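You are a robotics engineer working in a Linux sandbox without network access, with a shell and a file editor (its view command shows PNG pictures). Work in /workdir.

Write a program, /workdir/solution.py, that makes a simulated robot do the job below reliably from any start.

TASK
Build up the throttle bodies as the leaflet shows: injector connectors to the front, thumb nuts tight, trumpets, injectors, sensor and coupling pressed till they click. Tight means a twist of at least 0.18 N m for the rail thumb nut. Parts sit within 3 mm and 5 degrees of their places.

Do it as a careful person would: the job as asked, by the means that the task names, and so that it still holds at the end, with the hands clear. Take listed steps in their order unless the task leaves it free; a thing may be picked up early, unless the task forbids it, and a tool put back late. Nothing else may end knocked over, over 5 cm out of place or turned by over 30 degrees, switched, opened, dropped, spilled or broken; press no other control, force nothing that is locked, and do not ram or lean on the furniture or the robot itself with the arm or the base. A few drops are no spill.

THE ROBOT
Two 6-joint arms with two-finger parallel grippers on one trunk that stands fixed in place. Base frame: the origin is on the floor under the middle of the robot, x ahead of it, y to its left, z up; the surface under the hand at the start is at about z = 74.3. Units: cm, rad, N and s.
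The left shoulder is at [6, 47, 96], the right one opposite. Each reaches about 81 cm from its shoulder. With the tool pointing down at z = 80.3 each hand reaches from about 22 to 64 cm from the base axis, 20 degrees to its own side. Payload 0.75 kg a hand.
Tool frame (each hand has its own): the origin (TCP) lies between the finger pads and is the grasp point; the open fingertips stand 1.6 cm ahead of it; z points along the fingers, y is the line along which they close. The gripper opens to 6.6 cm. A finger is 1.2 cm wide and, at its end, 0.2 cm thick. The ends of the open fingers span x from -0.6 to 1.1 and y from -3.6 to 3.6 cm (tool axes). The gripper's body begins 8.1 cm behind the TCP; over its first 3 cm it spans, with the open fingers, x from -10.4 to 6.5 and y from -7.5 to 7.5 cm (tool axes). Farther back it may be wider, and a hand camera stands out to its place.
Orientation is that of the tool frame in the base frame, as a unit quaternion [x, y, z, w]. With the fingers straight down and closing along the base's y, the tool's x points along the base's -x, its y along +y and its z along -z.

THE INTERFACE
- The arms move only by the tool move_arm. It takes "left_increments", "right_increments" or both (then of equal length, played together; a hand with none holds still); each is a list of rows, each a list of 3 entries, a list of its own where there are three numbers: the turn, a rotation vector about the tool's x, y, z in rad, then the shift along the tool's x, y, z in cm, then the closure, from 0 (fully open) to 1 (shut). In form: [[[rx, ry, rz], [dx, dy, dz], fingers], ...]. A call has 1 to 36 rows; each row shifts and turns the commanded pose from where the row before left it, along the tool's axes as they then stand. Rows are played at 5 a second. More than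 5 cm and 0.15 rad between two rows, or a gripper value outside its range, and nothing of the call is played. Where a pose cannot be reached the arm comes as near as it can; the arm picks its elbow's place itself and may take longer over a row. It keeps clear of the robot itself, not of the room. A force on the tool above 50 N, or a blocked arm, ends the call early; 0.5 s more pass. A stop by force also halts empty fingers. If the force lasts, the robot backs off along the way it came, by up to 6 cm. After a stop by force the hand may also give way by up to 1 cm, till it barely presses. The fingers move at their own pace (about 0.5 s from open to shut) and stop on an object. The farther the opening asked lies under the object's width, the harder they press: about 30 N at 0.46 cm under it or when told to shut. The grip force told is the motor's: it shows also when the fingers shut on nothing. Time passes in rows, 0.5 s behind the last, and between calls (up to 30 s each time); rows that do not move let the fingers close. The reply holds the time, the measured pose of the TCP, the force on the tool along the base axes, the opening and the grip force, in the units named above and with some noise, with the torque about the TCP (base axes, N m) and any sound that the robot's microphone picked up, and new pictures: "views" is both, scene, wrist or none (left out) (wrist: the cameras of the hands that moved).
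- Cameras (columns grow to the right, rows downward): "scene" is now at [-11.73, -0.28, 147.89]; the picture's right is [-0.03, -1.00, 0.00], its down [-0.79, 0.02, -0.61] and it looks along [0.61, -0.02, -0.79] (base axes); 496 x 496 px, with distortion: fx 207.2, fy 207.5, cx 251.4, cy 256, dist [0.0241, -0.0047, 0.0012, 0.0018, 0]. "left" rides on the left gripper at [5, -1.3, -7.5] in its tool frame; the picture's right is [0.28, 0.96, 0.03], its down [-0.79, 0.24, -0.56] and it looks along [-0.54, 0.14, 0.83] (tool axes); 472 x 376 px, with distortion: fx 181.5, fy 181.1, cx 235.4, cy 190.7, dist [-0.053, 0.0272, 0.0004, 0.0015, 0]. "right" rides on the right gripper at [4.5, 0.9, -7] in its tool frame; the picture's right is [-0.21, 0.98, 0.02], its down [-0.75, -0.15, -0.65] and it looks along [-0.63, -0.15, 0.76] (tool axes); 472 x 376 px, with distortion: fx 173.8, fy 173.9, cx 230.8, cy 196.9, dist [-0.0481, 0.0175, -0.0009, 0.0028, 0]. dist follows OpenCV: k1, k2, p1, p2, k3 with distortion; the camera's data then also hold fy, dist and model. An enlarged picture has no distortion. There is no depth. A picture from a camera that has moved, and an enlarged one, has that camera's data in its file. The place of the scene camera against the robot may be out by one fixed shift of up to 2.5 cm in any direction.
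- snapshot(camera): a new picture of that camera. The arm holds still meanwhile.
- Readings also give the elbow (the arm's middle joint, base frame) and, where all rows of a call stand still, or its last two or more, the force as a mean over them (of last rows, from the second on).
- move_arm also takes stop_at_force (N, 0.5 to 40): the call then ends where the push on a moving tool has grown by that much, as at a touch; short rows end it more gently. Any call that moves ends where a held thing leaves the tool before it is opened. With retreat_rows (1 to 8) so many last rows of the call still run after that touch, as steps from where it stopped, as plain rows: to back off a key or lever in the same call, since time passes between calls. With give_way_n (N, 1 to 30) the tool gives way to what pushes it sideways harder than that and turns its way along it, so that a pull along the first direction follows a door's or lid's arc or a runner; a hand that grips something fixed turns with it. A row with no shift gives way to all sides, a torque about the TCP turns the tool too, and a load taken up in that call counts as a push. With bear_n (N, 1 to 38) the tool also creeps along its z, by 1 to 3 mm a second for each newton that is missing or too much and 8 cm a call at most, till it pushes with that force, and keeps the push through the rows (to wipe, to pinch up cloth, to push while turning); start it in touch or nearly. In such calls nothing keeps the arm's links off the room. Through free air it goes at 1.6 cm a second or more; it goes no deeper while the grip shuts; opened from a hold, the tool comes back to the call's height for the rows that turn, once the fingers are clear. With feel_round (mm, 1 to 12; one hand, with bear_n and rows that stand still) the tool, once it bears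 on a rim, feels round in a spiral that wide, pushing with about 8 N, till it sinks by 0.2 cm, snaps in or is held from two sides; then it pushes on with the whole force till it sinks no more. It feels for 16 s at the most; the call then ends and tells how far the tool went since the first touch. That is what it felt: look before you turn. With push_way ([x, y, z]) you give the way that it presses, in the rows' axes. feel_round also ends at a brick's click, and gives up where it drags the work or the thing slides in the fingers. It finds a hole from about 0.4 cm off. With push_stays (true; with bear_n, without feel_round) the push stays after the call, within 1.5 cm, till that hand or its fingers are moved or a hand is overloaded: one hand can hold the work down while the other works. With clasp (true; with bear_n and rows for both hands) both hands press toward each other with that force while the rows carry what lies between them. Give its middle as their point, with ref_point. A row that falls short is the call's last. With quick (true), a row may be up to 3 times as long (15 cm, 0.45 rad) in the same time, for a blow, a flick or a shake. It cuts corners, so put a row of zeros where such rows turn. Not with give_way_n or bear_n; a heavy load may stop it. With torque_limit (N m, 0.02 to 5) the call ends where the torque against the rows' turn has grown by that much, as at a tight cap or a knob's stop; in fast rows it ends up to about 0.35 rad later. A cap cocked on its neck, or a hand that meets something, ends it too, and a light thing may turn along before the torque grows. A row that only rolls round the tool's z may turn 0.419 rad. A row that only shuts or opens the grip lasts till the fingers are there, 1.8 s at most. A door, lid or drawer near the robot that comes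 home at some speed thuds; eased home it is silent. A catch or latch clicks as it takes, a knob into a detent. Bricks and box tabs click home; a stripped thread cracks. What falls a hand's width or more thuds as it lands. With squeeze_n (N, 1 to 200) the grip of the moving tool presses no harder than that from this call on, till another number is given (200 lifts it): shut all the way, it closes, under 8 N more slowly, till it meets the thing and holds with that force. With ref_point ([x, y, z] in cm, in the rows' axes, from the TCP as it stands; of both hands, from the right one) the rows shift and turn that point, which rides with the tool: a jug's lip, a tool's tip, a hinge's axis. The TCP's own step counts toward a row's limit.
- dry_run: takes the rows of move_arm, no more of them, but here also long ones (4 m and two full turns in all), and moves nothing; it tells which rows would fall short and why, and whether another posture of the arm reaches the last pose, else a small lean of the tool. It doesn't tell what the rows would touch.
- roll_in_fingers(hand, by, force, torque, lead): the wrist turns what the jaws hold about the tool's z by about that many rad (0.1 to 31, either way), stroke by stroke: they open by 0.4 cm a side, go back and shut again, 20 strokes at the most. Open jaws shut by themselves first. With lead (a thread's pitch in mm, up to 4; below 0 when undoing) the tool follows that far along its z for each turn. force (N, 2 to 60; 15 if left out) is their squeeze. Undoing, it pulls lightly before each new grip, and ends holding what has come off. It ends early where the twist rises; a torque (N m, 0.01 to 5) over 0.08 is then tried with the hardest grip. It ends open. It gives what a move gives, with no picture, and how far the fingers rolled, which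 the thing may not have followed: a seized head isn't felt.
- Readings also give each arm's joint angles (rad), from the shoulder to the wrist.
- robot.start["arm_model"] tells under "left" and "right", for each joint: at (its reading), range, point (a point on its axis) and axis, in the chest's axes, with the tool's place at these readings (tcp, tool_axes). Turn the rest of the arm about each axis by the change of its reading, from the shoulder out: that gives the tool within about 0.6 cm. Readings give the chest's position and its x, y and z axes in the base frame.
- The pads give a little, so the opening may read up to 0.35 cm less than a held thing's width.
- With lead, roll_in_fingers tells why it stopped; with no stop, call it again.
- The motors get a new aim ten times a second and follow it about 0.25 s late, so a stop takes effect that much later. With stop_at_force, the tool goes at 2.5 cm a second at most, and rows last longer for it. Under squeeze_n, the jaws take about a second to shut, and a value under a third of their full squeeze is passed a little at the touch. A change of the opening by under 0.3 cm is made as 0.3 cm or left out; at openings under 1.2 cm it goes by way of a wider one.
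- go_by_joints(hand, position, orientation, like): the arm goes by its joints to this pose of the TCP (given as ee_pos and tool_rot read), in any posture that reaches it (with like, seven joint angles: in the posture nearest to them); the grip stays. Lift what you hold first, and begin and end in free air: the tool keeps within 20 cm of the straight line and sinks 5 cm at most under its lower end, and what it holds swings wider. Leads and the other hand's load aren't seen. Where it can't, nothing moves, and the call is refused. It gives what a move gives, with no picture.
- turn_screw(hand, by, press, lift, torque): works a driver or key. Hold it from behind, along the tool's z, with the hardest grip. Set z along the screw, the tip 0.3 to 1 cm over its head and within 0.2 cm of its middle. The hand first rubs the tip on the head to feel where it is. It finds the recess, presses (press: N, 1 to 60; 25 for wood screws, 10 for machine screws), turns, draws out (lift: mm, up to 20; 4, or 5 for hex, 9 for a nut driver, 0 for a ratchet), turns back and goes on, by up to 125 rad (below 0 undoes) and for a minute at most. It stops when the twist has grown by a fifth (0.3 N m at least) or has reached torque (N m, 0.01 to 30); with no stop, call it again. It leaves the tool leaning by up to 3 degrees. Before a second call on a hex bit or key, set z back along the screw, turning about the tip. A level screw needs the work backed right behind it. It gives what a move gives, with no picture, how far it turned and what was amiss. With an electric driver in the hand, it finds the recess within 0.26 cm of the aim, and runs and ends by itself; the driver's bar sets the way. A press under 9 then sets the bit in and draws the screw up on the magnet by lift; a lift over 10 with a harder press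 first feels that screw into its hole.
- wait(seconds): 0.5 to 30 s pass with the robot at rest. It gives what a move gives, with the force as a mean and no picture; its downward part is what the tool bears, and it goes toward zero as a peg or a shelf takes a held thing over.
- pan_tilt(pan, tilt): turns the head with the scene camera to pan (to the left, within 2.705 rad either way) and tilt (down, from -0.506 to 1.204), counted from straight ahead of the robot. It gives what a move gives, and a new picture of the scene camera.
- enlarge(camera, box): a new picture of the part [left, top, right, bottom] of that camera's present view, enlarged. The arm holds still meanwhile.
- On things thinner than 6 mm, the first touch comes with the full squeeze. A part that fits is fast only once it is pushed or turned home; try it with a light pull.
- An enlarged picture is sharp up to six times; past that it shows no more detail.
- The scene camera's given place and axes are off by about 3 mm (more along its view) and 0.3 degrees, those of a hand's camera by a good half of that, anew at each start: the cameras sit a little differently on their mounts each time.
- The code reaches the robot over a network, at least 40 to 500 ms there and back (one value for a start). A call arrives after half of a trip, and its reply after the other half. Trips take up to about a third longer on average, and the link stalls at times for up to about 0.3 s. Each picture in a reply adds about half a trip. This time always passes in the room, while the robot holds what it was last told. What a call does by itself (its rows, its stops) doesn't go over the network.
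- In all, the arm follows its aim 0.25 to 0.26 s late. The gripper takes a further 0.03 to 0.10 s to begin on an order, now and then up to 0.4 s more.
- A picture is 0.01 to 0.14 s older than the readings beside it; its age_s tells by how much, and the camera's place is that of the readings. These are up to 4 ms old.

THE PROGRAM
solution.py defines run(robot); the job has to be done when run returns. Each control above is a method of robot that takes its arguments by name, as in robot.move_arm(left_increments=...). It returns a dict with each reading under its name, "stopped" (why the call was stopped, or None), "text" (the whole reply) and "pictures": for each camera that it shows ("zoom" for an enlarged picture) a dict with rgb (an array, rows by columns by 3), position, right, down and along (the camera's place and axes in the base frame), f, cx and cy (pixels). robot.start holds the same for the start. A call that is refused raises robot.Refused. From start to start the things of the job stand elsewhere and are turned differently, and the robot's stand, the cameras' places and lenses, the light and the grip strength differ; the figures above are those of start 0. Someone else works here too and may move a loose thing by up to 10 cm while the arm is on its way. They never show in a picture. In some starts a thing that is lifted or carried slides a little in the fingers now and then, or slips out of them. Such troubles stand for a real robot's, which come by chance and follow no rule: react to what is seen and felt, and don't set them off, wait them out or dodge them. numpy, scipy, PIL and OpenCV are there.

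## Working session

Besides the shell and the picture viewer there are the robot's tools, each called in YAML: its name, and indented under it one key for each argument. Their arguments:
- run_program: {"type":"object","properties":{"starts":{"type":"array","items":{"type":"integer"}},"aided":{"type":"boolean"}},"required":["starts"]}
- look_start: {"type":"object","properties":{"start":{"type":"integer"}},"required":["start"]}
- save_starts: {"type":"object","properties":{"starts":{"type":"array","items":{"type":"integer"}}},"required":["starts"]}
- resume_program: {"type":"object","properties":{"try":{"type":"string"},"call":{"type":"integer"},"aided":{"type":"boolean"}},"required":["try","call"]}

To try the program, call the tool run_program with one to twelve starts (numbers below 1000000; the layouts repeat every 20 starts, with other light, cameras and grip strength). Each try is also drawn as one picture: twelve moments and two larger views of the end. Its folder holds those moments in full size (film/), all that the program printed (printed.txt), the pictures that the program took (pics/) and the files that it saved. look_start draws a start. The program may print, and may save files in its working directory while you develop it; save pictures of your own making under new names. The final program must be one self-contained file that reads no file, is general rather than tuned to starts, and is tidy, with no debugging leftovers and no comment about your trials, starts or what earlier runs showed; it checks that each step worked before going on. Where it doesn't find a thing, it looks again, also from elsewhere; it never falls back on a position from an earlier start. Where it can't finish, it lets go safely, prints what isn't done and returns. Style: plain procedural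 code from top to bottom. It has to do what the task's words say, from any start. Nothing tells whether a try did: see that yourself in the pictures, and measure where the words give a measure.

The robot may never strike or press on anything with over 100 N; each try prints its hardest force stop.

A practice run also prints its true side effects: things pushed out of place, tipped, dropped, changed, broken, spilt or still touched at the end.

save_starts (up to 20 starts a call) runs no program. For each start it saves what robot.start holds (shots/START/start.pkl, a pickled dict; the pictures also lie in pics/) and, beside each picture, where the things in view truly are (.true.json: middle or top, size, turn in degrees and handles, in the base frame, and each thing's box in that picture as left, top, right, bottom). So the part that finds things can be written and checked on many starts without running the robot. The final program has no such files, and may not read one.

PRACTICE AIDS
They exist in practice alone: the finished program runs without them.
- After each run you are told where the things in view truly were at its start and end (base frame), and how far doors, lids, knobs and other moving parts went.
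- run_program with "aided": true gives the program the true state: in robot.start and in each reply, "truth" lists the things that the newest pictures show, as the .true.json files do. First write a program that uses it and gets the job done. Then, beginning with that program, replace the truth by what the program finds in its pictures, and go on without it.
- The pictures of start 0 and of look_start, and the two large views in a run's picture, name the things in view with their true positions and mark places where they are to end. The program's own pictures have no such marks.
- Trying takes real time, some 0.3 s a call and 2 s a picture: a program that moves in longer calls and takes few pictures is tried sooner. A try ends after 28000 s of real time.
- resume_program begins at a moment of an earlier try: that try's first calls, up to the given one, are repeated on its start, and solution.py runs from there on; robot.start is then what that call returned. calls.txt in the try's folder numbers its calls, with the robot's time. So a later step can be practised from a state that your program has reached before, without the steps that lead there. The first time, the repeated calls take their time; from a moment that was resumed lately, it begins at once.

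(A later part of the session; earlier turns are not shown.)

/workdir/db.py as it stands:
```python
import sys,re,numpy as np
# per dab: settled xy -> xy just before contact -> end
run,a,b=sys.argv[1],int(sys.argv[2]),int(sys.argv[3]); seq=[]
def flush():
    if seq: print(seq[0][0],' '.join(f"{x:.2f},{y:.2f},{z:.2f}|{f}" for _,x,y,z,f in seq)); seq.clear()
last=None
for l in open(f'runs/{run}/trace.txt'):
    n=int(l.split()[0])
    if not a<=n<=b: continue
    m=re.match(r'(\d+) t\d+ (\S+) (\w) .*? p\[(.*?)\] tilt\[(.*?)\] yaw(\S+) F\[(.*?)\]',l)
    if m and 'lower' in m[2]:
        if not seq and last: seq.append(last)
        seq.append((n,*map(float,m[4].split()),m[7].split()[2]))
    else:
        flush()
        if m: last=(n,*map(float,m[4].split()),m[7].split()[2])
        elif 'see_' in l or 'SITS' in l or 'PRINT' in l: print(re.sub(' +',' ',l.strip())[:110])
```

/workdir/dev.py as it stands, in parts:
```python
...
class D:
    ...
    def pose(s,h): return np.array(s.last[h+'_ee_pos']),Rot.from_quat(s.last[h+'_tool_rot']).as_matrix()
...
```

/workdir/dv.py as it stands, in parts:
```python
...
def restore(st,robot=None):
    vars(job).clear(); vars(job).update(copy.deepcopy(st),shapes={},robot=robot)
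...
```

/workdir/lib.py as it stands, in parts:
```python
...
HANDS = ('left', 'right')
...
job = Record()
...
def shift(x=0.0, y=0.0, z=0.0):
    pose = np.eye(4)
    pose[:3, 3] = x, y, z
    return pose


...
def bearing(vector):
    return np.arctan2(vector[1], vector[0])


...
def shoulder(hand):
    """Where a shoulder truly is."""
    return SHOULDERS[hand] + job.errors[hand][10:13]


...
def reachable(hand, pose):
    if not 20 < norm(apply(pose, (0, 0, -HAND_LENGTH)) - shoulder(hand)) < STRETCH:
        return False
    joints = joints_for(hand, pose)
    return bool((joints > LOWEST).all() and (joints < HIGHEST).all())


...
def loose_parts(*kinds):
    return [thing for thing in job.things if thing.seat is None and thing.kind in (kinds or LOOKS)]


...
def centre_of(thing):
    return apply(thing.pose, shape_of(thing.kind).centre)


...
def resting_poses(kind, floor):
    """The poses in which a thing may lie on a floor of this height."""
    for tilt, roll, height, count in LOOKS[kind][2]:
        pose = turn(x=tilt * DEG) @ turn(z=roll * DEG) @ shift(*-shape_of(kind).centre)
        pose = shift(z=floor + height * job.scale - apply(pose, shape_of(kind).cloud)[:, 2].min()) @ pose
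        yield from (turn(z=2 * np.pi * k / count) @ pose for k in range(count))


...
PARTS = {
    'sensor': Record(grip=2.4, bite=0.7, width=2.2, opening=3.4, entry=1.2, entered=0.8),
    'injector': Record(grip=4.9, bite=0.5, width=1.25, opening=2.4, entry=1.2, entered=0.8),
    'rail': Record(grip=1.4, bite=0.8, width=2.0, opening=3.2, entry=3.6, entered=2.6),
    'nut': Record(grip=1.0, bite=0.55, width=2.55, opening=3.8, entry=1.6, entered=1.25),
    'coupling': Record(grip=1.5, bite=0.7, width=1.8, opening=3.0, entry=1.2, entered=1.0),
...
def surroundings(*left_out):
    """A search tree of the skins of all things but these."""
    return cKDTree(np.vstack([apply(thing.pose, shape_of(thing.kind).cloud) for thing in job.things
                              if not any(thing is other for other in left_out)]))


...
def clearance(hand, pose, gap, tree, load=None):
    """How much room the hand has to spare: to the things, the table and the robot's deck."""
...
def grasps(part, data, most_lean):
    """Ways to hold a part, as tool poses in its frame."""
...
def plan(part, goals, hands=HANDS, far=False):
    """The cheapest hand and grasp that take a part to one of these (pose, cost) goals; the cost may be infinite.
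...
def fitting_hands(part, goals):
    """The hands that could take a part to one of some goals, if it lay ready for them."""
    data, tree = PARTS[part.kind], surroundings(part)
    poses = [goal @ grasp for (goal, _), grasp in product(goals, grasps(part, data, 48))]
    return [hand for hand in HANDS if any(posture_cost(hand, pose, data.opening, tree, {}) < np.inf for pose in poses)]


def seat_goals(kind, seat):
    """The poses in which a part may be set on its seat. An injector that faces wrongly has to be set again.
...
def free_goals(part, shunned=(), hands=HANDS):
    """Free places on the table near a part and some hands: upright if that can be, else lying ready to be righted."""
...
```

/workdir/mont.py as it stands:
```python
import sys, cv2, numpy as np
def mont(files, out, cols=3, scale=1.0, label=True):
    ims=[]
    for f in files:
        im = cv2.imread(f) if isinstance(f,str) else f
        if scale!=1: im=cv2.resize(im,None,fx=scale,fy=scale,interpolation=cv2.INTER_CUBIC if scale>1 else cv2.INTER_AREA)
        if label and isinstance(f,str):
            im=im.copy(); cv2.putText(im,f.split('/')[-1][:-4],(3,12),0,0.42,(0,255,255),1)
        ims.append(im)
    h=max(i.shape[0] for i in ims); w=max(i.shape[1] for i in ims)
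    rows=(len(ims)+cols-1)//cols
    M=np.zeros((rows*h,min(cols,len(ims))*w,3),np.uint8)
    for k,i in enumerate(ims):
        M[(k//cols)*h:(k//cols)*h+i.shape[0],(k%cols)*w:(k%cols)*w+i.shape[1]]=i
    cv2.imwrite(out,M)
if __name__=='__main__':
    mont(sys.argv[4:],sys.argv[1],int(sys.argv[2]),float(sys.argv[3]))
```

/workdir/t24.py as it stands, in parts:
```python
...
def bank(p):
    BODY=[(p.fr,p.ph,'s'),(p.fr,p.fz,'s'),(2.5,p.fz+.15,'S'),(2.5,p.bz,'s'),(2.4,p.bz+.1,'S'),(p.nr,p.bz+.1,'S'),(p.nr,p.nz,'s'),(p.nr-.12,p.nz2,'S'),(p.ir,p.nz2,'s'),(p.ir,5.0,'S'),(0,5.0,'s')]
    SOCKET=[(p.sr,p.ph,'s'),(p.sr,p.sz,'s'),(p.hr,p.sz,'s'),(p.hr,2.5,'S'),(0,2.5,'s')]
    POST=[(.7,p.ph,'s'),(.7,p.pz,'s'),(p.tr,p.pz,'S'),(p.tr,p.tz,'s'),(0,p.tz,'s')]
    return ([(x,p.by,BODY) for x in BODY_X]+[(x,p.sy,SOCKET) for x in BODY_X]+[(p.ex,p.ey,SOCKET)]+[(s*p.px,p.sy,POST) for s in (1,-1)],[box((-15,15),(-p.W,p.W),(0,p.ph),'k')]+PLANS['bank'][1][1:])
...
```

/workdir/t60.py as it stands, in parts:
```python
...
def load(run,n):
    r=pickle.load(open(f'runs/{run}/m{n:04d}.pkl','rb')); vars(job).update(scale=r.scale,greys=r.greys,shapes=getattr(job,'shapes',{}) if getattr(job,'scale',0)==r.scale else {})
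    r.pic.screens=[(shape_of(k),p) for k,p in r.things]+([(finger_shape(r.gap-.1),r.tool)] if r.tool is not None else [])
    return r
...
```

```bash
cd /workdir && cat tr.sh && ./tr.sh 054_start272 880 915 | cut -c1-220 | head -60; cat dv.py | head -120
```

```text
#!/bin/sh
# tr.sh run from to [grep -v pattern]
awk -v a=$2 -v b=$3 '$1>=a && $1<=b' /workdir/runs/$1/trace.txt | grep -Ev "${4:-XXXX}" | sed -E 's/bring_part>//;s/settle>creep/sc/;s/ t[0-9]+ / /;s/\[ +/[/g;s/ +/ /g;s/ \]/]/g;s/tilt//;s/set_fingers/sf/;s/lower>creep/lo/;s/mount>//' | cut -c1-140
880 dab>sc r long trumpet p[0.15 2.16 8.07] [0.1 -0.8] yaw150.1 F[0 -1 1] gap5.21 g32.8 T0.06 
881 dab>sc r long trumpet p[0.01 1.92 8.05] [0.4 -0.3] yaw150.0 F[1 2 2] gap5.21 g32.6 T-0.02 
882 dab>sc r long trumpet p[-0.01 1.89 8.06] [0.6 0.1] yaw150.2 F[0 0 1] gap5.21 g32.8 T0.0 
883 dab>sc r long trumpet p[0.06 2. 8.01] [0.4 -0.1] yaw150.2 F[-2 -3 0] gap5.21 g32.3 T0.0 
884 dab>lo r long trumpet p[-0.16 2.18 7.79] [0.8 -0.3] yaw149.9 F[0 1 2] gap5.21 g32.9 T0.0 
885 dab>lo r long trumpet p[0.06 2.3 7.4] [0.2 -0.7] yaw149.9 F[1 2 2] gap5.21 g33.1 T-0.01 
886 dab>lo r long trumpet p[0.01 2.04 7.06] [0.2 0.1] yaw149.7 F[-1 -2 2] gap5.21 g33.3 T0.01 
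887 dab>lo r long trumpet p[0.15 2.08 6.71] [-0.6 -0.2] yaw150.1 F[-2 -2 2] gap5.21 g32.8 T-0.01 
888 EVENT move_arm {'heard': 'snap'} 
888 dab>lo r long trumpet p[-0.08 2.13 6.58] [0.1 0.] yaw150.1 F[-2 -5 4] gap5.21 g32.8 T-0.01 snap
889 dab>lo r long trumpet p[-0.11 2.15 6.58] [0.1 -0.] yaw150.1 F[-2 -3 6] gap5.21 g33.6 T-0.08 
890 dab>lo r long trumpet p[-0.11 2.16 6.58] [0.1 -0.] yaw150.1 F[-3 -3 10] gap5.21 g33.4 T-0.06 
891 insert>dab>relax r long trumpet p[-0.11 2.15 6.57] [0.1 -0.] yaw150.1 F[1 4 3] gap5.21 g32.6 T-0.05 
892 insert>draw_off>relax r long trumpet p[-0.11 2.15 6.57] [0.1 -0.] yaw150.1 F[2 5 3] gap5.21 g32.9 T-0.06 
893 insert>draw_off>sf r - p[-0.22 2.2 11.13] [-0.8 -0.1] yaw-30.0 F[3 5 2] gap6.6 g0.1 T-0.02 
894 insert>draw_off>creep r - p[0.03 2.12 14.05] [-1.9 1.] yaw-29.6 F[3 5 -4] gap6.6 g0.0 T0.0 
894 MARK 12
896 survey>park>travel r - p[51.12 8.62 24.31] [-0.4 0.4] yaw-109.0 F[1 0 4] gap6.6 g0.1 T-0.02 
899 SEE bank_in s bank [0.45 0.01 0.01 -0. 0. -0.37] q 0.67
899 PRINT Trying again: no hand gets hold of the short trumpet
904 SEE bank_in s bank [0. -0. 0.02 0. -0. -0.03] q 0.65
904 PRINT Trying again: no hand gets hold of the short trumpet
909 SEE bank_in s bank [-0. -0. 0.02 0. -0. -0.] q 0.66
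909 PRINT Trying again: no hand gets hold of the short trumpet
914 SEE bank_in s bank [0. -0. 0.02 0. -0. 0.01] q 0.66
914 PRINT Trying again: no hand gets hold of the short trumpet
"""dev helpers: logging robot wrapper, drawing, truth"""
import os; os.environ['OMP_NUM_THREADS']='1'
import lib, pickle, time, re, copy
from lib import *
from mont import mont
cv2.setNumThreads(1)
np.set_printoptions(suppress=True,precision=2,linewidth=200)
NAMES={'throttle body bank':'bank','air pressure sensor':'sensor','green injector':'injector','fuel rail':'rail','rail thumb nut':'nut','fuel coupling':'coupling','trumpet seal ring':'ring','short intake trumpet':'short trumpet','long intake trumpet':'long trumpet'}
def start_no(): return int(re.search(r'start(\d+)',os.getcwd()).group(1))
def draw(pic,items,up=2,spacing=3):
    im=cv2.resize(pic.rgb[:,:,::-1],None,fx=up,fy=up,interpolation=cv2.INTER_CUBIC)
    for it,(shape,pose) in enumerate(items):
        for u,v in (edge_samples(pic,shape,pose,spacing)[1]+.5)*up-.5: cv2.circle(im,(int(round(u*8)),int(round(v*8))),4,[(0,255,0),(255,0,255),(255,255,0)][it%3],-1,cv2.LINE_AA,3)
    return im
def slim(p): return Record(**{**vars(p),'maps':{},'screens':[]})
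def state(): return copy.deepcopy({k:v for k,v in vars(job).items() if k not in('robot','shapes')})
def restore(st,robot=None):
    vars(job).clear(); vars(job).update(copy.deepcopy(st),shapes={},robot=robot)
def true_pose_of(t,scale):
    k=NAMES[t['name']]; c=np.array(t['centre'],float); old=job.scale; job.scale=scale; sh=shape_of(k); job.scale=old
    return shift(*c)@turn(z=t.get('yaw',0)*DEG)@shift(*-sh.centre)
LOG=dict(pics=[],states={},n=0,ims=[])
class Spy:
    def __init__(s,r,n0=0): s.r=r; s.start=r.start; s.Refused=r.Refused; LOG['n']=n0; s.truth=None
    def __getattr__(s,k):
        def f(**kw):
            LOG['n']+=1; r=getattr(s.r,k)(**kw)
            if r.get('truth'): s.truth=r['truth']
            ex={a:b for a,b in r.items() if a not in KEYS and not re.match('(left|right)_|.*allow|.*times; it',a)}
            if ex or r.get('stopped'): note('EVENT',k,ex,r.get('stopped') or '')
            return r
        return f
KEYS={'stopped','text','t','pictures','truth','chest position','chest axes','head pan, tilt'}
def callers(n=3):
    import traceback
    return [f.name for f in traceback.extract_stack() if f.filename.endswith('lib.py') and f.name not in('command','follow','persist','build','<genexpr>','<listcomp>','<lambda>')][-n:]
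def note(*a):
    TRACE.write(f"{LOG['n']} "+' '.join(map(str,a))+'\n'); TRACE.flush()
def spy_track():
    t0=lib.match
    def t(pic,kind,guesses,*a,**k):
        p,q=t0(pic,kind,guesses,*a,**k); sh=shape_of(kind); c=apply(guesses[0],sh.centre); who=(callers(1) or ['-'])[0]
        if who=='still_there' and q>SURE or who=='identify' and q<SURE-.05: return p,q
        if who=='identify': note('SEE',who,kind,apply(p,sh.centre).round(1),'up',p[2,2].round(1),'q',np.round(q,2)); return p,q
        note('SEE',who,pic.camera[0],kind,step_of(p@inverse(guesses[0]),c)*[1,1,1,57.3,57.3,57.3],'q',np.round(q,2))
        if who=='inspect': P=inverse(job.bank.pose)@p; note('SITS',kind,P[:3,3],np.degrees(P[:2,2]).round(1),np.degrees(bearing(P[:,0])).round(1))
        rec=Record(n=LOG['n'],pic=slim(pic),kind=kind,guesses=guesses,pose=p,gap=finger_gap(pic.camera) if pic.camera in HANDS else 0,tool=tool_pose(pic.camera) if pic.camera in HANDS else None,things=[(x.kind,x.pose) for x in job.things if any(x.pose is b for a_,b in pic.screens)],args=(a,k),scale=job.scale,greys=job.greys,who=who,q=q)
        pickle.dump(rec,open(f"m{LOG['n']:04d}.pkl",'wb'))
        im=draw(pic,[(sh,p)],1,7); cv2.imwrite(f"v{LOG['n']:04d}.jpg",im if pic.camera=='scene' else im[::-1,::-1]); return p,q
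    lib.match=t
def mark(name): LOG['states'][name]=(LOG['n'],state()); note('MARK',name); dump()
def dump(): pickle.dump(LOG,open('log.pkl','wb'))
def status(h,ref=None,tag=''):
    a=job.arms[h]; P=tool_pose(h)@inverse(a.grasp)
    print(tag,LOG['n'],step_of(P@inverse(ref),ref[:3,3])*[1,1,1,57.3,57.3,57.3],'F',np.round(job.reply.get(h+'_mean force',job.reply[h+'_contact_force'])),'gap',finger_gap(h),((a.aim-read_joints(h))*1000).round())
def from_truth(o):
    b=o['bank']; G=job.bank.pose@inverse(true_pose_of(b,job.scale)); job.bank.seat=np.eye(4); job.things=[job.bank]
    for t in o['truth']:
        k=NAMES.get(t['name'])
        if k and k!='bank':
            P=true_pose_of(t,job.scale)
            if t.get('tilt',0)>60: P=P@shift(z=1.7)@turn(y=np.pi/2)@shift(z=-1.7)
            job.things.append(Record(kind=k,pose=G@P,seat=None))
    R=[t.pose for t in job.things if t.kind in('sensor','injector')]
    job.things.append(Record(kind='rack',pose=frame(R[0][:3,:3],np.mean([r[:3,3] for r in R],0)-[0,0,.6]),seat=None))
def of(k): return [t for t in job.things if t.kind==k]
def spy_moves(names=('creep',),full=False):
    p0=lib.play
    def p(rows,**k):
        try: p0(rows,**k)
        finally:
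            import traceback
            fn=callers()
            for h in rows:
                a=job.arms[h]; P=tool_pose(h)@inverse(a.grasp) if a.load else tool_pose(h)@shift(*FINGERTIP)
                if job.bank: P=inverse(job.bank.pose)@P
                LOG.setdefault('q',[]).append((LOG['n'],h,fn[-3:],a.aim.copy(),read_joints(h),np.r_[job.reply.get(h+'_mean force',job.reply[h+'_contact_force']),job.reply[h+'_torque']]))
                tilt=np.degrees(np.arcsin(np.clip(P[:2,2],-1,1)))
                TRACE.write(f"{LOG['n']} t{job.reply['t']:.0f} {'>'.join(fn[-3:])} {h[0]} {a.load.kind if a.load else '-'} p{P[:3,3]} tilt{tilt.round(1)} yaw{np.degrees(bearing(P[:,0])):.1f} F{np.round(job.reply.get(h+'_mean force',job.reply[h+'_contact_force'])).astype(int)} gap{finger_gap(h)} g{job.reply[h+'_gripper_force']} T{job.reply[h+'_torque'][2]} {job.reply.get('heard') or ''}\n"); TRACE.flush()
    lib.play=p
    global TRACE; TRACE=open('trace.txt','w'); lib.print=lambda *a:note('PRINT',*a)
def resume(robot,run,name):
    n,st=pickle.load(open(f'/workdir/runs/{run}/log.pkl','rb'))['states'][name]; robot=Spy(robot,n); restore(st,robot); job.reply={**job.reply,**robot.start}; spy_track(); spy_moves(); return robot
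def whole(robot,first=-2,last=99):
    t0=time.time()
    if first<-1:
        spy_track(); spy_moves(); robot=Spy(robot); lib.set_up(robot); lib.persist(lib.prepare,rounds=3); mark('-2')
    if first<0:
        if not lib.persist(lib.bring_bank): print('BANK FAILED'); last=-1
        mark('-1')
    for k,(kind,place) in enumerate(STEPS):
        if first<=k<=last:
            ok=lib.build(kind,place); mark(str(k))
            if not ok: print('FAILED',k,kind); break
    lib.persist(lib.stand_back,rounds=3)
    print('done',LOG['n'],'real',round(time.time()-t0),'cpu',round(time.process_time()))
```

```bash
cd /workdir && cat > t80.py <<'E'
from dv import *
L=pickle.load(open('runs/054_start272/log.pkl','rb'))
for name in L['states']:
    n,st=L['states'][name]; restore(st)
    print(name,n,[(t.kind,centre_of(t).round(1).tolist()) for t in job.things if t.seat is None and ('short' in t.kind or t.kind=='rack')])
n,st=L['states']['13']; restore(st)
print('shoulders',shoulder('left'),shoulder('right'),'table',job.table,'bank',job.bank.pose[:3,3],'middle',job.middle)
for t in job.things:
    if t.seat is None: print(t.kind,t.pose[:3,3],np.degrees(bearing(t.pose[:,0])),t.pose[2,2])
part=loose_parts('short trumpet')[0]
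data=PARTS[part.kind]; tree=surroundings(part)
for hand in HANDS:
    out=[]
    for g in grasps(part,data,56):
        P=part.pose@g
        if P[2,2]<-.45 and reachable(hand,P): out.append((round(clearance(hand,P,6.6,tree),2),reachable(hand,shift(z=3)@P)))
    print(hand,len(out),sorted(out)[-5:])
E
python3 t80.py | cut -c1-250; ls runs/054_start272 | grep -v '^[vm][0-9]' | head
```

```text
-2 55 []
-1 173 [('short trumpet', [56.0, -54.1, 77.8]), ('short trumpet', [65.8, -28.6, 77.8]), ('rack', [58.1, 20.9, 76.7])]
0 202 [('short trumpet', [56.0, -54.1, 77.8]), ('short trumpet', [65.8, -28.6, 77.8]), ('rack', [58.1, 20.9, 76.7])]
1 251 [('short trumpet', [56.0, -54.1, 77.8]), ('short trumpet', [65.8, -28.6, 77.8]), ('rack', [58.1, 20.9, 76.7])]
2 301 [('short trumpet', [56.0, -54.1, 77.8]), ('short trumpet', [65.8, -28.6, 77.8]), ('rack', [58.1, 20.9, 76.7])]
3 357 [('short trumpet', [56.0, -54.1, 77.8]), ('short trumpet', [65.8, -28.6, 77.8]), ('rack', [58.1, 20.9, 76.7])]
4 414 [('short trumpet', [56.0, -54.1, 77.8]), ('short trumpet', [65.8, -28.6, 77.8]), ('rack', [58.1, 20.9, 76.7])]
5 497 [('short trumpet', [56.0, -54.1, 77.8]), ('short trumpet', [65.8, -28.6, 77.8]), ('rack', [58.1, 20.9, 76.7])]
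6 580 [('short trumpet', [56.0, -54.1, 77.8]), ('short trumpet', [65.8, -28.6, 77.8]), ('rack', [58.1, 20.9, 76.7])]
7 651 [('short trumpet', [56.0, -54.1, 77.8]), ('short trumpet', [65.8, -28.6, 77.8]), ('rack', [58.1, 20.9, 76.7])]
8 692 [('short trumpet', [56.0, -54.1, 77.8]), ('short trumpet', [65.8, -28.6, 77.8]), ('rack', [58.1, 20.9, 76.7])]
9 731 [('short trumpet', [56.0, -54.1, 77.8]), ('short trumpet', [65.8, -28.6, 77.8]), ('rack', [58.1, 20.9, 76.7])]
10 811 [('short trumpet', [56.0, -54.1, 77.8]), ('short trumpet', [65.8, -28.6, 77.8]), ('rack', [58.1, 20.9, 76.7])]
11 861 [('rack', [58.1, 20.9, 76.7]), ('short trumpet', [49.7, -47.8, 77.8])]
12 894 [('rack', [58.1, 20.9, 76.7]), ('short trumpet', [49.7, -47.8, 77.8])]
13 966 [('rack', [58.1, 20.9, 76.7]), ('short trumpet', [49.7, -47.8, 77.8])]
shoulders [ 2.52 43.83 97.24] [  4.99 -49.03  97.02] table 75.88313319536779 bank [29.68 -6.84 75.88] middle -7.152034402161338
rack [58.12 20.92 75.88] 94.68440067261575 0.9999999748656677
short trumpet [ 49.67 -47.83  79.67] 0.0017588883804576807 -0.9999999720183839
left 0 []
right 193 [(2.5, True), (2.5, True), (2.5, True), (2.5, True), (2.5, True)]
calls.txt
film
film.png
log.pkl
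pics
printed.txt
solution.py
trace.txt
```

```bash
cd /workdir && ./tr.sh 054_start272 811 840 | cut -c1-160 | head -70; ls runs/054_start272/pics | awk -F_ '$1>=815 && $1<=835'
```

```text
811 MARK 10
813 survey>park>travel r - p[50.94 8.53 24.99] [0.1 0.7] yaw-109.2 F[0 -1 3] gap5.47 g0.1 T0.0 
816 SEE bank_in s bank [0.54 0.04 0. -0.03 0.01 -0.46] q 0.7
817 pick>grip>travel r - p[46.52 27.36 7.57] [-6.8 4.3] yaw-28.1 F[2 0 3] gap6.58 g0.0 T0.02 
818 SEE see_loose r short trumpet [-0.26 -0.01 -0.17 -0.31 0.5 -0.01] q 0.91
819 grip>sc r - p[46.45 27.21 5.44] [-7.5 3.4] yaw-27.9 F[1 -2 3] gap6.58 g0.0 T0.0 
820 grip>sc r - p[46.5 27.19 4.07] [-6.4 2.8] yaw-28.9 F[-1 -1 2] gap6.58 g0.1 T0.0 
821 grip>sc r - p[46.54 27.34 2.41] [-6.5 2.9] yaw-28.7 F[-3 0 2] gap6.58 g0.1 T0.02 
822 grip>sc r - p[46.33 27.38 2.44] [-7.1 3.] yaw-28.4 F[-2 0 3] gap6.58 g0.0 T0.03 
823 pick>grip>sf r - p[46.35 27.45 2.44] [-7. 3.2] yaw-28.4 F[-1 0 4] gap5.04 g32.9 T0.09 
824 pick>creep r short trumpet p[46.45 27.05 1.72] [-0.7 1.] yaw91.7 F[1 0 -6] gap5.04 g32.5 T-0.01 
825 SEE see_load r short trumpet [0.05 -0.01 0.11 -0.08 -0.02 0.07] q 0.78
826 EVENT move_arm {'stopped in row 6 (right hand)': 'the held thing left the tool; the commanded pose is now the measured one'} stopped in 
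826 insert>line_up>travel r short trumpet p[46.49 27.21 11.57] [-1.2 1.1] yaw91.8 F[0 0 0] gap0.0 g22.7 T0.01 
826 PRINT Trying again: a move was stopped: stopped in row 6 (right hand): the held thing left the tool; the commanded pose is now the measu
828 recover>relax r short trumpet p[46.52 27.24 11.59] [-1.3 1.1] yaw91.8 F[-2 1 -3] gap0.0 g23.2 T-0.03 
829 SEE see_load r short trumpet [0.54 0.27 0.31 -5.37 3.84 -1.01] q 0.0
830 SEE see_load r short trumpet [0. 0.03 0.02 0.33 -0.16 0.01] q 0.0
831 recover>glide r - p[46.28 27.62 17.41] [-6.1 4.] yaw-27.7 F[-1 0 -5] gap0.0 g23.2 T0.0 
833 survey>park>travel r - p[51.26 8.45 24.25] [0. -0.3] yaw-108.4 F[3 0 3] gap0.0 g22.8 T-0.01 
836 SEE bank_in s bank [-0. -0.01 0.01 -0.02 0. -0.06] q 0.7
837 SEE identify short trumpet [49.7 -47.8 77.8] up -1.0 q 0.85
838 pick>grip>travel r - p[20.93 35.77 7.33] [-6.1 20.4] yaw-72.8 F[0 0 2] gap6.6 g0.1 T0.02 
839 SEE see_loose r short trumpet [-0.14 -0.03 -0.07 -0.13 0.15 -0.] q 0.83
840 grip>sc r - p[20.94 36.01 5.15] [-6. 20.3] yaw-73.6 F[-10 -4 1] gap6.6 g0.0 T-0.02 
815_zoom.json
815_zoom.png
817_zoom.json
817_zoom.png
835_zoom.json
835_zoom.png
```

View /workdir/runs/054_start272/film.png

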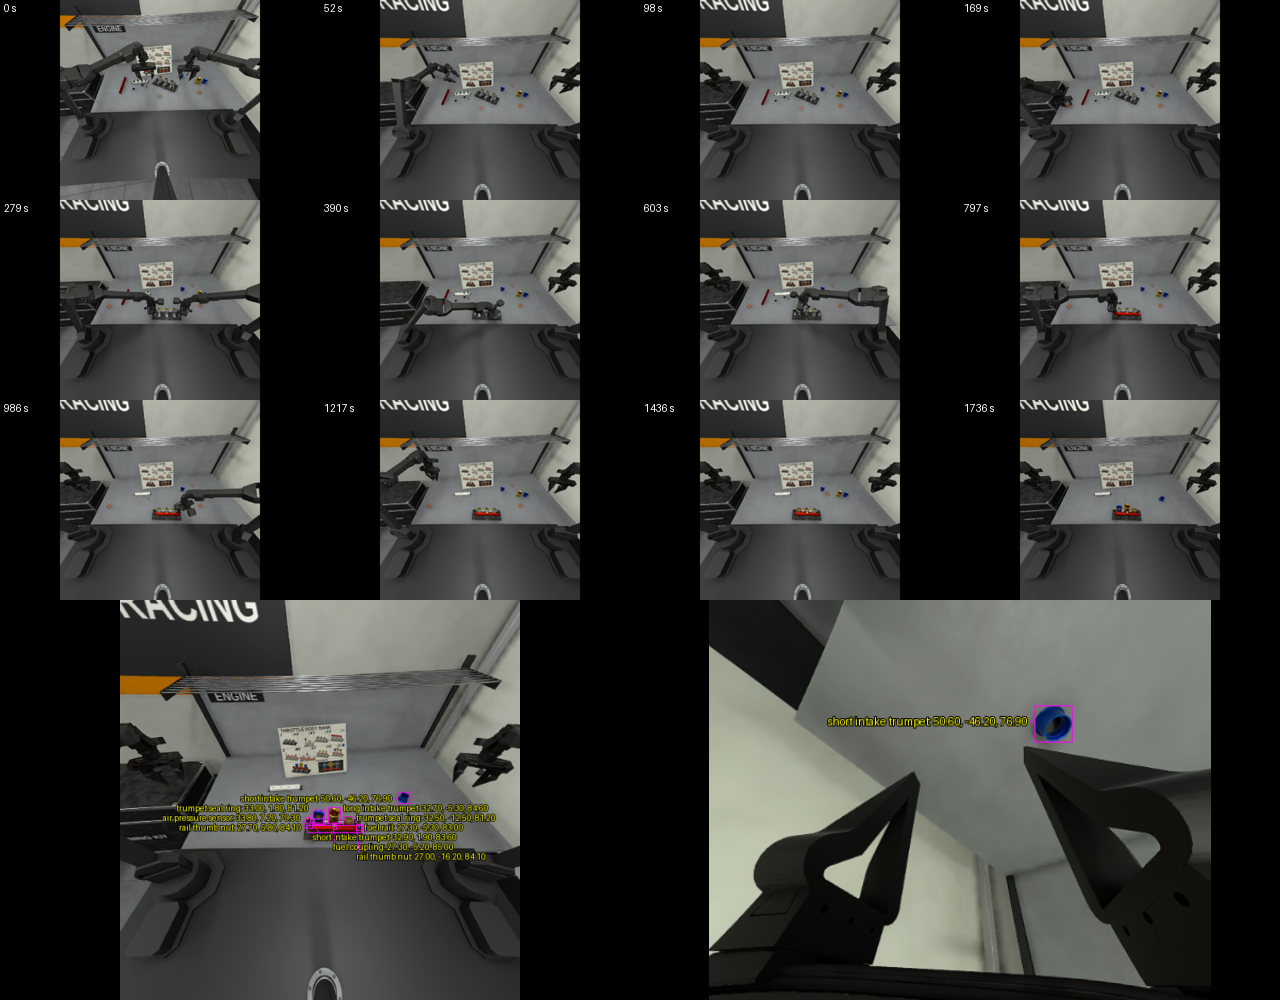

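```bash
cd /workdir && cat src/b_shapes.py | sed -n 1,200p | cut -c1-170
```

```text
# ---------------------------------------------------------------- shapes
# A lathe is (x, y, profile); a profile point is (radius, height, colour of the stretch that ends there), and a
# capital colour marks a smooth point. A block is (eight corners, colour). Colours: k black, s silver or white,
# n brown, r red, o orange, a amber, y yellow, g green, b blue.

def box(xs, ys, zs, colour):
    return np.array(list(product(xs, ys, zs)), float), colour


def make_shape(lathes=(), blocks=(), scale=1.0, mesh=0.25):
    """Samples the edges, the outlines and the skin of a body."""
    cones, edges, outline, skin, colours, hulls = [], [], [], [], [], []
    for x, y, profile in lathes:
        for k, (r1, z1, colour) in enumerate(profile):
            if r1 > 0 and colour.islower():
                edges += [(x + r1 * c, y + r1 * s, z1, -s, c, 0) for c, s in circle(r1, mesh / 3)]
            if k > 0:
                r0, z0 = profile[k - 1][:2]
                cones.append((x, y, r0, z0, r1, z1 + 1e-3 * (z0 == z1)))
                length = np.hypot(r1 - r0, z1 - z0)
                if z1 > z0:
                    outline += [(x, y, r0 + u * (r1 - r0), z0 + u * (z1 - z0), r1 - r0, z1 - z0)
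                                for u in fractions(length, mesh / 3)]
                for u in fractions(length, mesh):
                    r = r0 + u * (r1 - r0)
                    skin += [(x + r * c, y + r * s, z0 + u * (z1 - z0)) for c, s in circle(r, mesh)]
                colours += [colour.lower()] * (len(skin) - len(colours))
    for corners, colour in blocks:
        hulls.append(np.unique(ConvexHull(corners * scale).equations.round(5), axis=0))
        for axis in range(3):
            ends = np.moveaxis(corners.reshape(2, 2, 2, 3), axis, 0).reshape(2, 4, 3)
            for a, b in zip(*ends) if colour.islower() else ():
                edges += [(*(a + u * (b - a)), *(b - a)) for u in fractions(norm(b - a), mesh / 3)]
            for a, b, c, d in ends:
                for u in fractions(max(norm(b - a), norm(d - c)), mesh):
                    p, q = a + u * (b - a), c + u * (d - c)
                    skin += [p + v * (q - p) for v in fractions(norm(q - p), mesh)]
        colours += [colour] * (len(skin) - len(colours))
    edges, skin = np.array(edges) * scale, np.array(skin) * scale
    cloud = np.vstack([skin, edges[::3, :3]])
    centre = (cloud.min(0) + cloud.max(0)) / 2
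    return Record(cones=np.reshape(cones, (-1, 6)) * scale, outline=np.reshape(outline, (-1, 6)) * scale, hulls=hulls,
                  edges=edges, skin=skin, colours=np.array(colours), cloud=cloud, centre=centre,
                  radius=norm(cloud - centre, axis=1).max(), mesh=mesh)


def fractions(length, mesh):
    count = max(1, round(length / mesh))
    return (np.arange(count) + 0.5) / count


def circle(radius, mesh):
    angles = 2 * np.pi * fractions(2 * np.pi * radius, mesh)
    return np.c_[np.cos(angles), np.sin(angles)]


def trumpet(height, colour):
    smooth = colour.upper()
    return [(0, 0, [(2.05, 0, colour), (2.3, 0, colour), (2.3, height - 1.2, smooth), (2.42, height - 0.6, smooth),
                    (2.6, height - 0.2, smooth), (2.8, height - 0.2, colour), (2.8, height - 0.1, smooth),
                    (2.6, height, colour), (1.7, height - 1.0, smooth), (1.7, 1.0, colour), (2.05, 1.0, smooth),
                    (2.05, 0, smooth)])]


BODY_X, BODY_Y, RAIL_Y, STUD_X, SENSOR_XY = (7.5, 0, -7.5), 2.2, -3.4, (11.5, -11.5), (-13.0, 3.0)
BODY = [(2.68, 0.8, 's'), (2.68, 1.12, 's'), (2.5, 1.3, 'S'), (2.5, 6.22, 's'), (2.4, 6.32, 'S'), (1.98, 6.32, 'S'),
        (1.98, 7.87, 's'), (1.86, 8.0, 'S'), (1.62, 8.0, 's'), (1.62, 4.8, 'N'), (0, 4.8, 'y')]
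SOCKET = [(1.21, 0.8, 's'), (1.21, 3.6, 's'), (0.42, 3.6, 's'), (0.42, 2.3, 'S'), (0, 2.3, 's')]
POST = [(0.7, 0.8, 's'), (0.7, 6.8, 's'), (0.25, 6.8, 'S'), (0.25, 10.4, 's'), (0, 10.4, 's')]
PLANS = {
    'bank': ([(x, BODY_Y, BODY) for x in BODY_X] + [(x, RAIL_Y, SOCKET) for x in BODY_X] + [(*SENSOR_XY, SOCKET)]
             + [(x, RAIL_Y, POST) for x in STUD_X],
             [box((-15, 15), (-5.96, 5.96), (0, 0.8), 'k'), box((10.8, 11.3), (0.2, 4.2), (2.7, 6.7), 'S')]
             + [box((x - 0.94, x + 0.94), (-2.48, 0), (0.8, 3.0), 's') for x in BODY_X]
             + [box((x - 1.4, x + 1.4), (1.34, 3.06), (2.3, 3.1), 's') for x in (-3.75, 3.75)]),
    'rack': ([], [box((-9.6, 9.6), (-1.8, 1.8), (0.35, 1.8), 's'), box((-11, 11), (-1.7, 1.7), (0, 0.3), 'k')]),
    'sensor': ([(0, 0, [(0, 0, 's'), (0.33, 0, 's'), (0.33, 1.2, 'S'), (1.1, 1.2, 'k'), (1.1, 3.2, 'k'),
                        (0.9, 3.4, 'k'), (0.6, 3.4, 'k'), (0.6, 4.1, 'y'), (0.5, 4.2, 'y'), (0, 4.2, 'y')])], []),
    'injector': ([(0, 0, [(0, 0, 's'), (0.33, 0, 's'), (0.33, 1.2, 'S'), (0.8, 1.2, 's'), (0.8, 2.4, 's'),
                          (0.8, 4.1, 'g'), (0.7, 4.2, 'g'), (0.45, 4.2, 'g'), (0.45, 4.75, 's'), (0.45, 4.97, 'n'),
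                          (0.45, 5.24, 's'), (0.3, 5.4, 's'), (0, 5.4, 's')])],
                 [box((-0.57, 0.57), (-1.9, -0.6), (2.83, 3.75), 'k')]),
    'rail': ([(0, 0, [(0.4, 2.0, 's'), (0.4, 3.1, 's'), (0.29, 3.2, 's'), (0, 3.2, 's')])]
             + [(x, 0, [(0.35, 2.01, 's'), (0, 2.01, 's')]) for x in STUD_X],
             [box((-12.78, 12.78), (-1, 1), (0, 2.0), 'r')]),
    'nut': ([(0, 0, [(0.33, 0, 'k'), (0.75, 0, 'k'), (0.75, 0.5, 'K'), (1.27, 0.5, 'k'), (1.27, 1.37, 'k'),
                     (1.0, 1.5, 'k'), (0.33, 1.5, 'k'), (0.33, 0, 'K')])], []),
    'coupling': ([(0, 0, [(0, 0, 's'), (0.42, 0, 'k'), (0.9, 0, 's'), (0.9, 0.37, 's'), (0.9, 1.15, 'k'),
                          (0.9, 2.28, 's'), (0.79, 2.4, 's'), (0.54, 2.4, 's'), (0.54, 3.24, 'y'), (0.39, 3.4, 'y'),
                          (0, 3.4, 'y')])], []),
    'ring': ([(0, 0, [(2.03, 0, 'o'), (2.48, 0, 'o'), (2.48, 0.69, 'o'), (2.03, 0.69, 'o'), (2.03, 0, 'O')])], []),
    'short trumpet': (trumpet(4.0, 'b'), []),
    'long trumpet': (trumpet(6.2, 'a'), []),
}


def shape_of(kind):
    key = kind, round(job.scale, 4)
    if key not in job.shapes:
        mesh = 0.4 if kind in ('bank', 'rack') else 0.25 if kind == 'rail' or 'trumpet' in kind else 0.15
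        job.shapes[key] = make_shape(*PLANS[kind], job.scale, mesh)
    return job.shapes[key]


def finger_shape(gap):
    """The tapered ends of the fingers, in the tool frame."""
    corners = np.array([(-1.83, 0.49, -3), (-0.16, 0.03, 1.616), (-1.83, 2.27, -3), (-0.16, 0.12, 1.616),
                        (1.7, 0.49, -3), (0.82, 0.03, 1.616), (1.7, 2.27, -3), (0.82, 0.12, 1.616)])
    key = 'fingers', round(gap, 2)
    if key not in job.shapes:
        job.shapes[key] = make_shape([], [((corners + (0, gap / 2, 0)) * (1, side, 1), 'k') for side in (1, -1)])
    return job.shapes[key]


def hidden(shape, points, eye):
    """Which of the points the shape hides from the eye, all in the shape's frame."""
    ray, length = unit(eye - points), norm(eye - points, axis=1)
    x, y, r0, z0, r1, z1 = shape.cones.T
    px, py, pz = points[:, :1] - x, points[:, 1:2] - y, points[:, 2:] - z0
    slope = (r1 - r0) / (z1 - z0)
    radius, growth = r0 - 0.004 + slope * pz, slope * ray[:, 2:]
    a = ray[:, :1] ** 2 + ray[:, 1:2] ** 2 - growth ** 2 + 1e-12
    b = px * ray[:, :1] + py * ray[:, 1:2] - radius * growth
    disc = b * b - a * (px * px + py * py - radius ** 2)
    covered = np.zeros(len(points), bool)
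    for sign in (1, -1):
        far = (sign * np.sqrt(np.maximum(disc, 0)) - b) / a
        along = (pz + far * ray[:, 2:]) / (z1 - z0)
        covered |= ((disc > 0) & (far > 0.06) & (far < length[:, None]) & (along > 0) & (along < 1)).any(1)
    for planes in shape.hulls:
        rate = ray @ planes[:, :3].T + 1e-12
        far = -(points @ planes[:, :3].T + planes[:, 3] + 0.005) / rate
        enter, leave = np.where(rate < 0, far, -1e9).max(1), np.where(rate > 0, far, 1e9).min(1)
        covered |= (leave > enter) & (leave > 0.03) & (enter < length)
    return covered


def contour(shape, eye, stride):
    """Points and tangents of a shape's edges and of the outline that it shows to the eye."""
    x, y, r, z, dr, dz = shape.outline[::stride].T
    lean = (r + dr / dz * (eye[2] - z)) / np.hypot(eye[0] - x, eye[1] - y)
    parts = [shape.edges[::stride]]
    for side in (1, -1):
        angle = np.arctan2(eye[1] - y, eye[0] - x) + side * np.arccos(np.clip(lean, -1, 1))
        c, s = np.cos(angle), np.sin(angle)
        parts.append(np.c_[x + r * c, y + r * s, z, dr * c, dr * s, dz][abs(lean) < 1])
    parts = np.vstack(parts)
    return parts[:, :3], unit(parts[:, 3:])
```

```bash
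cd /workdir && cat >> t80.py <<'E'
print([ (p[2,2].round(2),p[2,3].round(2)) for p in resting_poses(part.kind,job.table)])
seat=shift(*np.array(STEPS[13][1])*job.scale)
goals=seat_goals(part.kind,seat)
hs=fitting_hands(part,goals); print('fitting',hs)
G=free_goals(part,(),hs or HANDS); print(len(G),[(g[:2,3].round(),g[2,2].round(2),round(c,1)) for g,c in G[::12]])
b=plan(part,G); print(b.cost)
E
python3 t80.py | tail -4 | cut -c1-950
```

```text
[(np.float64(1.0), np.float64(75.88)), (np.float64(-1.0), np.float64(79.67)), (np.float64(0.12), np.float64(78.07)), (np.float64(0.12), np.float64(78.07)), (np.float64(0.12), np.float64(78.07)), (np.float64(0.12), np.float64(78.07)), (np.float64(0.12), np.float64(78.07)), (np.float64(0.12), np.float64(78.07)), (np.float64(0.12), np.float64(78.07)), (np.float64(0.12), np.float64(78.07)), (np.float64(0.12), np.float64(78.07)), (np.float64(0.12), np.float64(78.07)), (np.float64(0.12), np.float64(78.07)), (np.float64(0.12), np.float64(78.07)), (np.float64(0.12), np.float64(78.07)), (np.float64(0.12), np.float64(78.07)), (np.float64(0.12), np.float64(78.07)), (np.float64(0.12), np.float64(78.07)), (np.float64(0.12), np.float64(78.07)), (np.float64(0.12), np.float64(78.07)), (np.float64(0.12), np.float64(78.07)), (np.float64(0.12), np.float64(78.07)), (np.float64(0.12), np.float64(78.07)), (np.float64(0.12), np.float64(78.07)), (np.float64(0.
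fitting []
144 [(array([ 51., -46.]), np.float64(1.0), np.float64(0.1)), (array([ 51., -50.]), np.float64(1.0), np.float64(0.1)), (array([ 47., -46.]), np.float64(1.0), np.float64(0.1)), (array([ 47., -50.]), np.float64(1.0), np.float64(0.1)), (array([ 47., -42.]), np.float64(1.0), np.float64(0.2)), (array([ 47., -54.]), np.float64(1.0), np.float64(0.2)), (array([ 52., -48.]), np.float64(0.12), np.float64(11.2)), (array([ 48., -52.]), np.float64(0.12), np.float64(11.3)), (array([ 53., -43.]), np.float64(0.12), np.float64(11.3)), (array([ 48., -44.]), np.float64(0.12), np.float64(11.4)), (array([ 56., -44.]), np.float64(0.12), np.float64(11.4)), (array([ 47., -52.]), np.float64(0.12), np.float64(11.5))]
inf
```

```bash
cd /workdir && python3 db.py 054_start280 560 720 | cut -c1-200 | head -50; ./tr.sh 054_start280 635 665 | cut -c1-160 | head -60
```

```text
560 -11.43,-3.32,10.71|-3 -11.27,-3.28,10.46|2 -11.28,-3.28,10.46|7 -11.43,-3.24,9.99|2 -11.39,-3.21,9.76|3 -11.39,-3.22,9.58|4 -11.38,-3.23,9.58|9
568 SEE see_load l nut [-0.05 0.01 -0.02 3.26 0.33 0.27] q 0.65
573 SEE see_bank l bank [ 0.08 -0.01 0.19 0.28 1.28 -0.09] q 0.72
574 SITS nut [-11.43 -3.28 9.62] [ 2. -0.5] 30.6
633 SEE see_loose l nut [-0.94 0.06 0.09 0.34 0.64 0.21] q 0.74
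641 SEE see_load l nut [ 0.06 0.14 -0.09 0.89 0.41 -1.15] q 0.71
643 SEE see_bank l bank [-0.15 -0.65 0.51 -0.25 0.77 0.48] q 0.59
644 SEE see_load l nut [-0. -0.04 -0.02 0.01 -0.11 -0.13] q 0.76
647 11.32,-3.39,10.64|1 11.43,-3.36,10.28|3 11.30,-3.26,9.95|2 11.44,-3.31,9.88|3 11.51,-3.30,9.87|4
653 SEE see_load l nut [-0.03 0.06 0.02 0.04 0.13 0.14] q 0.74
660 SEE see_bank r bank [-0.46 0.5 0.18 -0.07 0.37 -0.04] q 0.6
661 SITS nut [11.38 -3.51 11.37] [-1.4 1.1] -0.9
661 PRINT Trying again: the nut is not on its seat
711 PRINT Trying again: no hand gets hold of the nut
635 grip>sc l - p[-30.24 20.03 1.42] [-2.8 27.8] yaw-88.4 F[-1 1 2] gap3.79 g0.2 T0.14 
636 grip>sc l - p[-30.39 20.49 1.78] [-2.4 28.8] yaw-88.2 F[5 -3 -4] gap3.79 g0.1 T0.11 
637 grip>sc l - p[-30.31 20.96 1.25] [-2.1 30.4] yaw-88.1 F[-1 0 2] gap3.79 g0.1 T0.12 
638 grip>sc l - p[-30.57 20.85 0.51] [-2.2 29.7] yaw-87.8 F[-2 2 2] gap3.79 g0.1 T-0.01 
639 pick>grip>sf l - p[-30.61 20.76 0.4] [-2.2 29.6] yaw-87.9 F[-3 2 4] gap2.46 g32.8 T0.03 
640 pick>creep l nut p[-30.36 20.42 2.73] [0.3 1.3] yaw92.5 F[4 -3 -5] gap2.46 g33.1 T-0.08 
641 SEE see_load l nut [0.06 0.14 -0.09 0.89 0.41 -1.15] q 0.71
642 insert>line_up>travel l nut p[11.56 -3.65 12.57] [-1.2 -0.1] yaw0.1 F[0 -3 2] gap2.46 g33.0 T-0.05 
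643 SEE see_bank l bank [-0.15 -0.65 0.51 -0.25 0.77 0.48] q 0.59
644 SEE see_load l nut [-0. -0.04 -0.02 0.01 -0.11 -0.13] q 0.76
645 dab>sc l nut p[11.18 -3.38 10.72] [-1.4 -0.8] yaw0.4 F[-1 2 2] gap2.46 g33.1 T-0.05 
646 dab>sc l nut p[11.44 -3.22 10.78] [-2.2 -1.2] yaw0.6 F[2 -3 3] gap2.46 g32.7 T-0.07 
647 dab>sc l nut p[11.32 -3.39 10.64] [-1.9 -0.7] yaw0.6 F[-3 6 1] gap2.46 g32.8 T0.08 
648 dab>lo l nut p[11.43 -3.36 10.28] [-2.1 -0.7] yaw0.4 F[2 -4 3] gap2.46 g33.4 T-0.09 
649 dab>lo l nut p[11.3 -3.26 9.95] [-1.6 -1.] yaw0.6 F[-1 2 2] gap2.46 g32.8 T-0.09 
650 dab>lo l nut p[11.44 -3.31 9.88] [-1.9 -0.9] yaw0.6 F[0 -1 3] gap2.46 g33.1 T-0.06 
651 dab>lo l nut p[11.51 -3.3 9.87] [-2.4 -0.6] yaw0.4 F[1 -2 4] gap2.46 g32.5 T0.01 
652 insert>dab>relax l nut p[11.43 -3.34 9.88] [-2.1 -0.4] yaw0.4 F[-3 5 -2] gap2.46 g32.9 T0.03 
653 SEE see_load l nut [-0.03 0.06 0.02 0.04 0.13 0.14] q 0.74
654 insert>draw_off>relax l nut p[11.39 -3.39 9.91] [-2.1 -0.2] yaw0.6 F[0 -2 -1] gap2.46 g33.1 T0.01 
655 insert>draw_off>sf l - p[11.54 -3.36 10.31] [32.8 1.1] yaw-177.9 F[-1 1 -1] gap3.77 g0.1 T0.04 
656 insert>draw_off>creep l - p[10.43 -3.45 13.75] [31.3 0.6] yaw-177.8 F[-1 0 -3] gap3.77 g0.1 T0.03 
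658 hover>park>travel l - p[-65.51 3.21 26.25] [-0.3 0.8] yaw-68.1 F[3 1 4] gap3.77 g0.1 T0.0 
659 inspect>hover>travel r - p[11.37 -3.31 14.31] [-2.4 3.5] yaw4.9 F[1 2 4] gap5.46 g0.0 T-0.04 
660 SEE see_bank r bank [-0.46 0.5 0.18 -0.07 0.37 -0.04] q 0.6
661 SEE inspect r nut [-0.21 -0.02 1.08 0.67 1.35 -1.43] q 0.18
661 SITS nut [11.38 -3.51 11.37] [-1.4 1.1] -0.9
661 PRINT Trying again: the nut is not on its seat
663 recover>relax r - p[11.76 -2.51 14.86] [-2.1 3.6] yaw4.9 F[-2 -5 -2] gap5.46 g0.2 T0.0 
664 recover>sf r - p[11.69 -2.44 14.95] [-2.1 3.8] yaw4.7 F[-3 -5 -3] gap6.57 g0.0 T0.0 
665 recover>glide r - p[11.43 -2.23 16.52] [-1.9 4.3] yaw5.1 F[1 -1 -6] gap6.57 g0.0 T-0.02 
```

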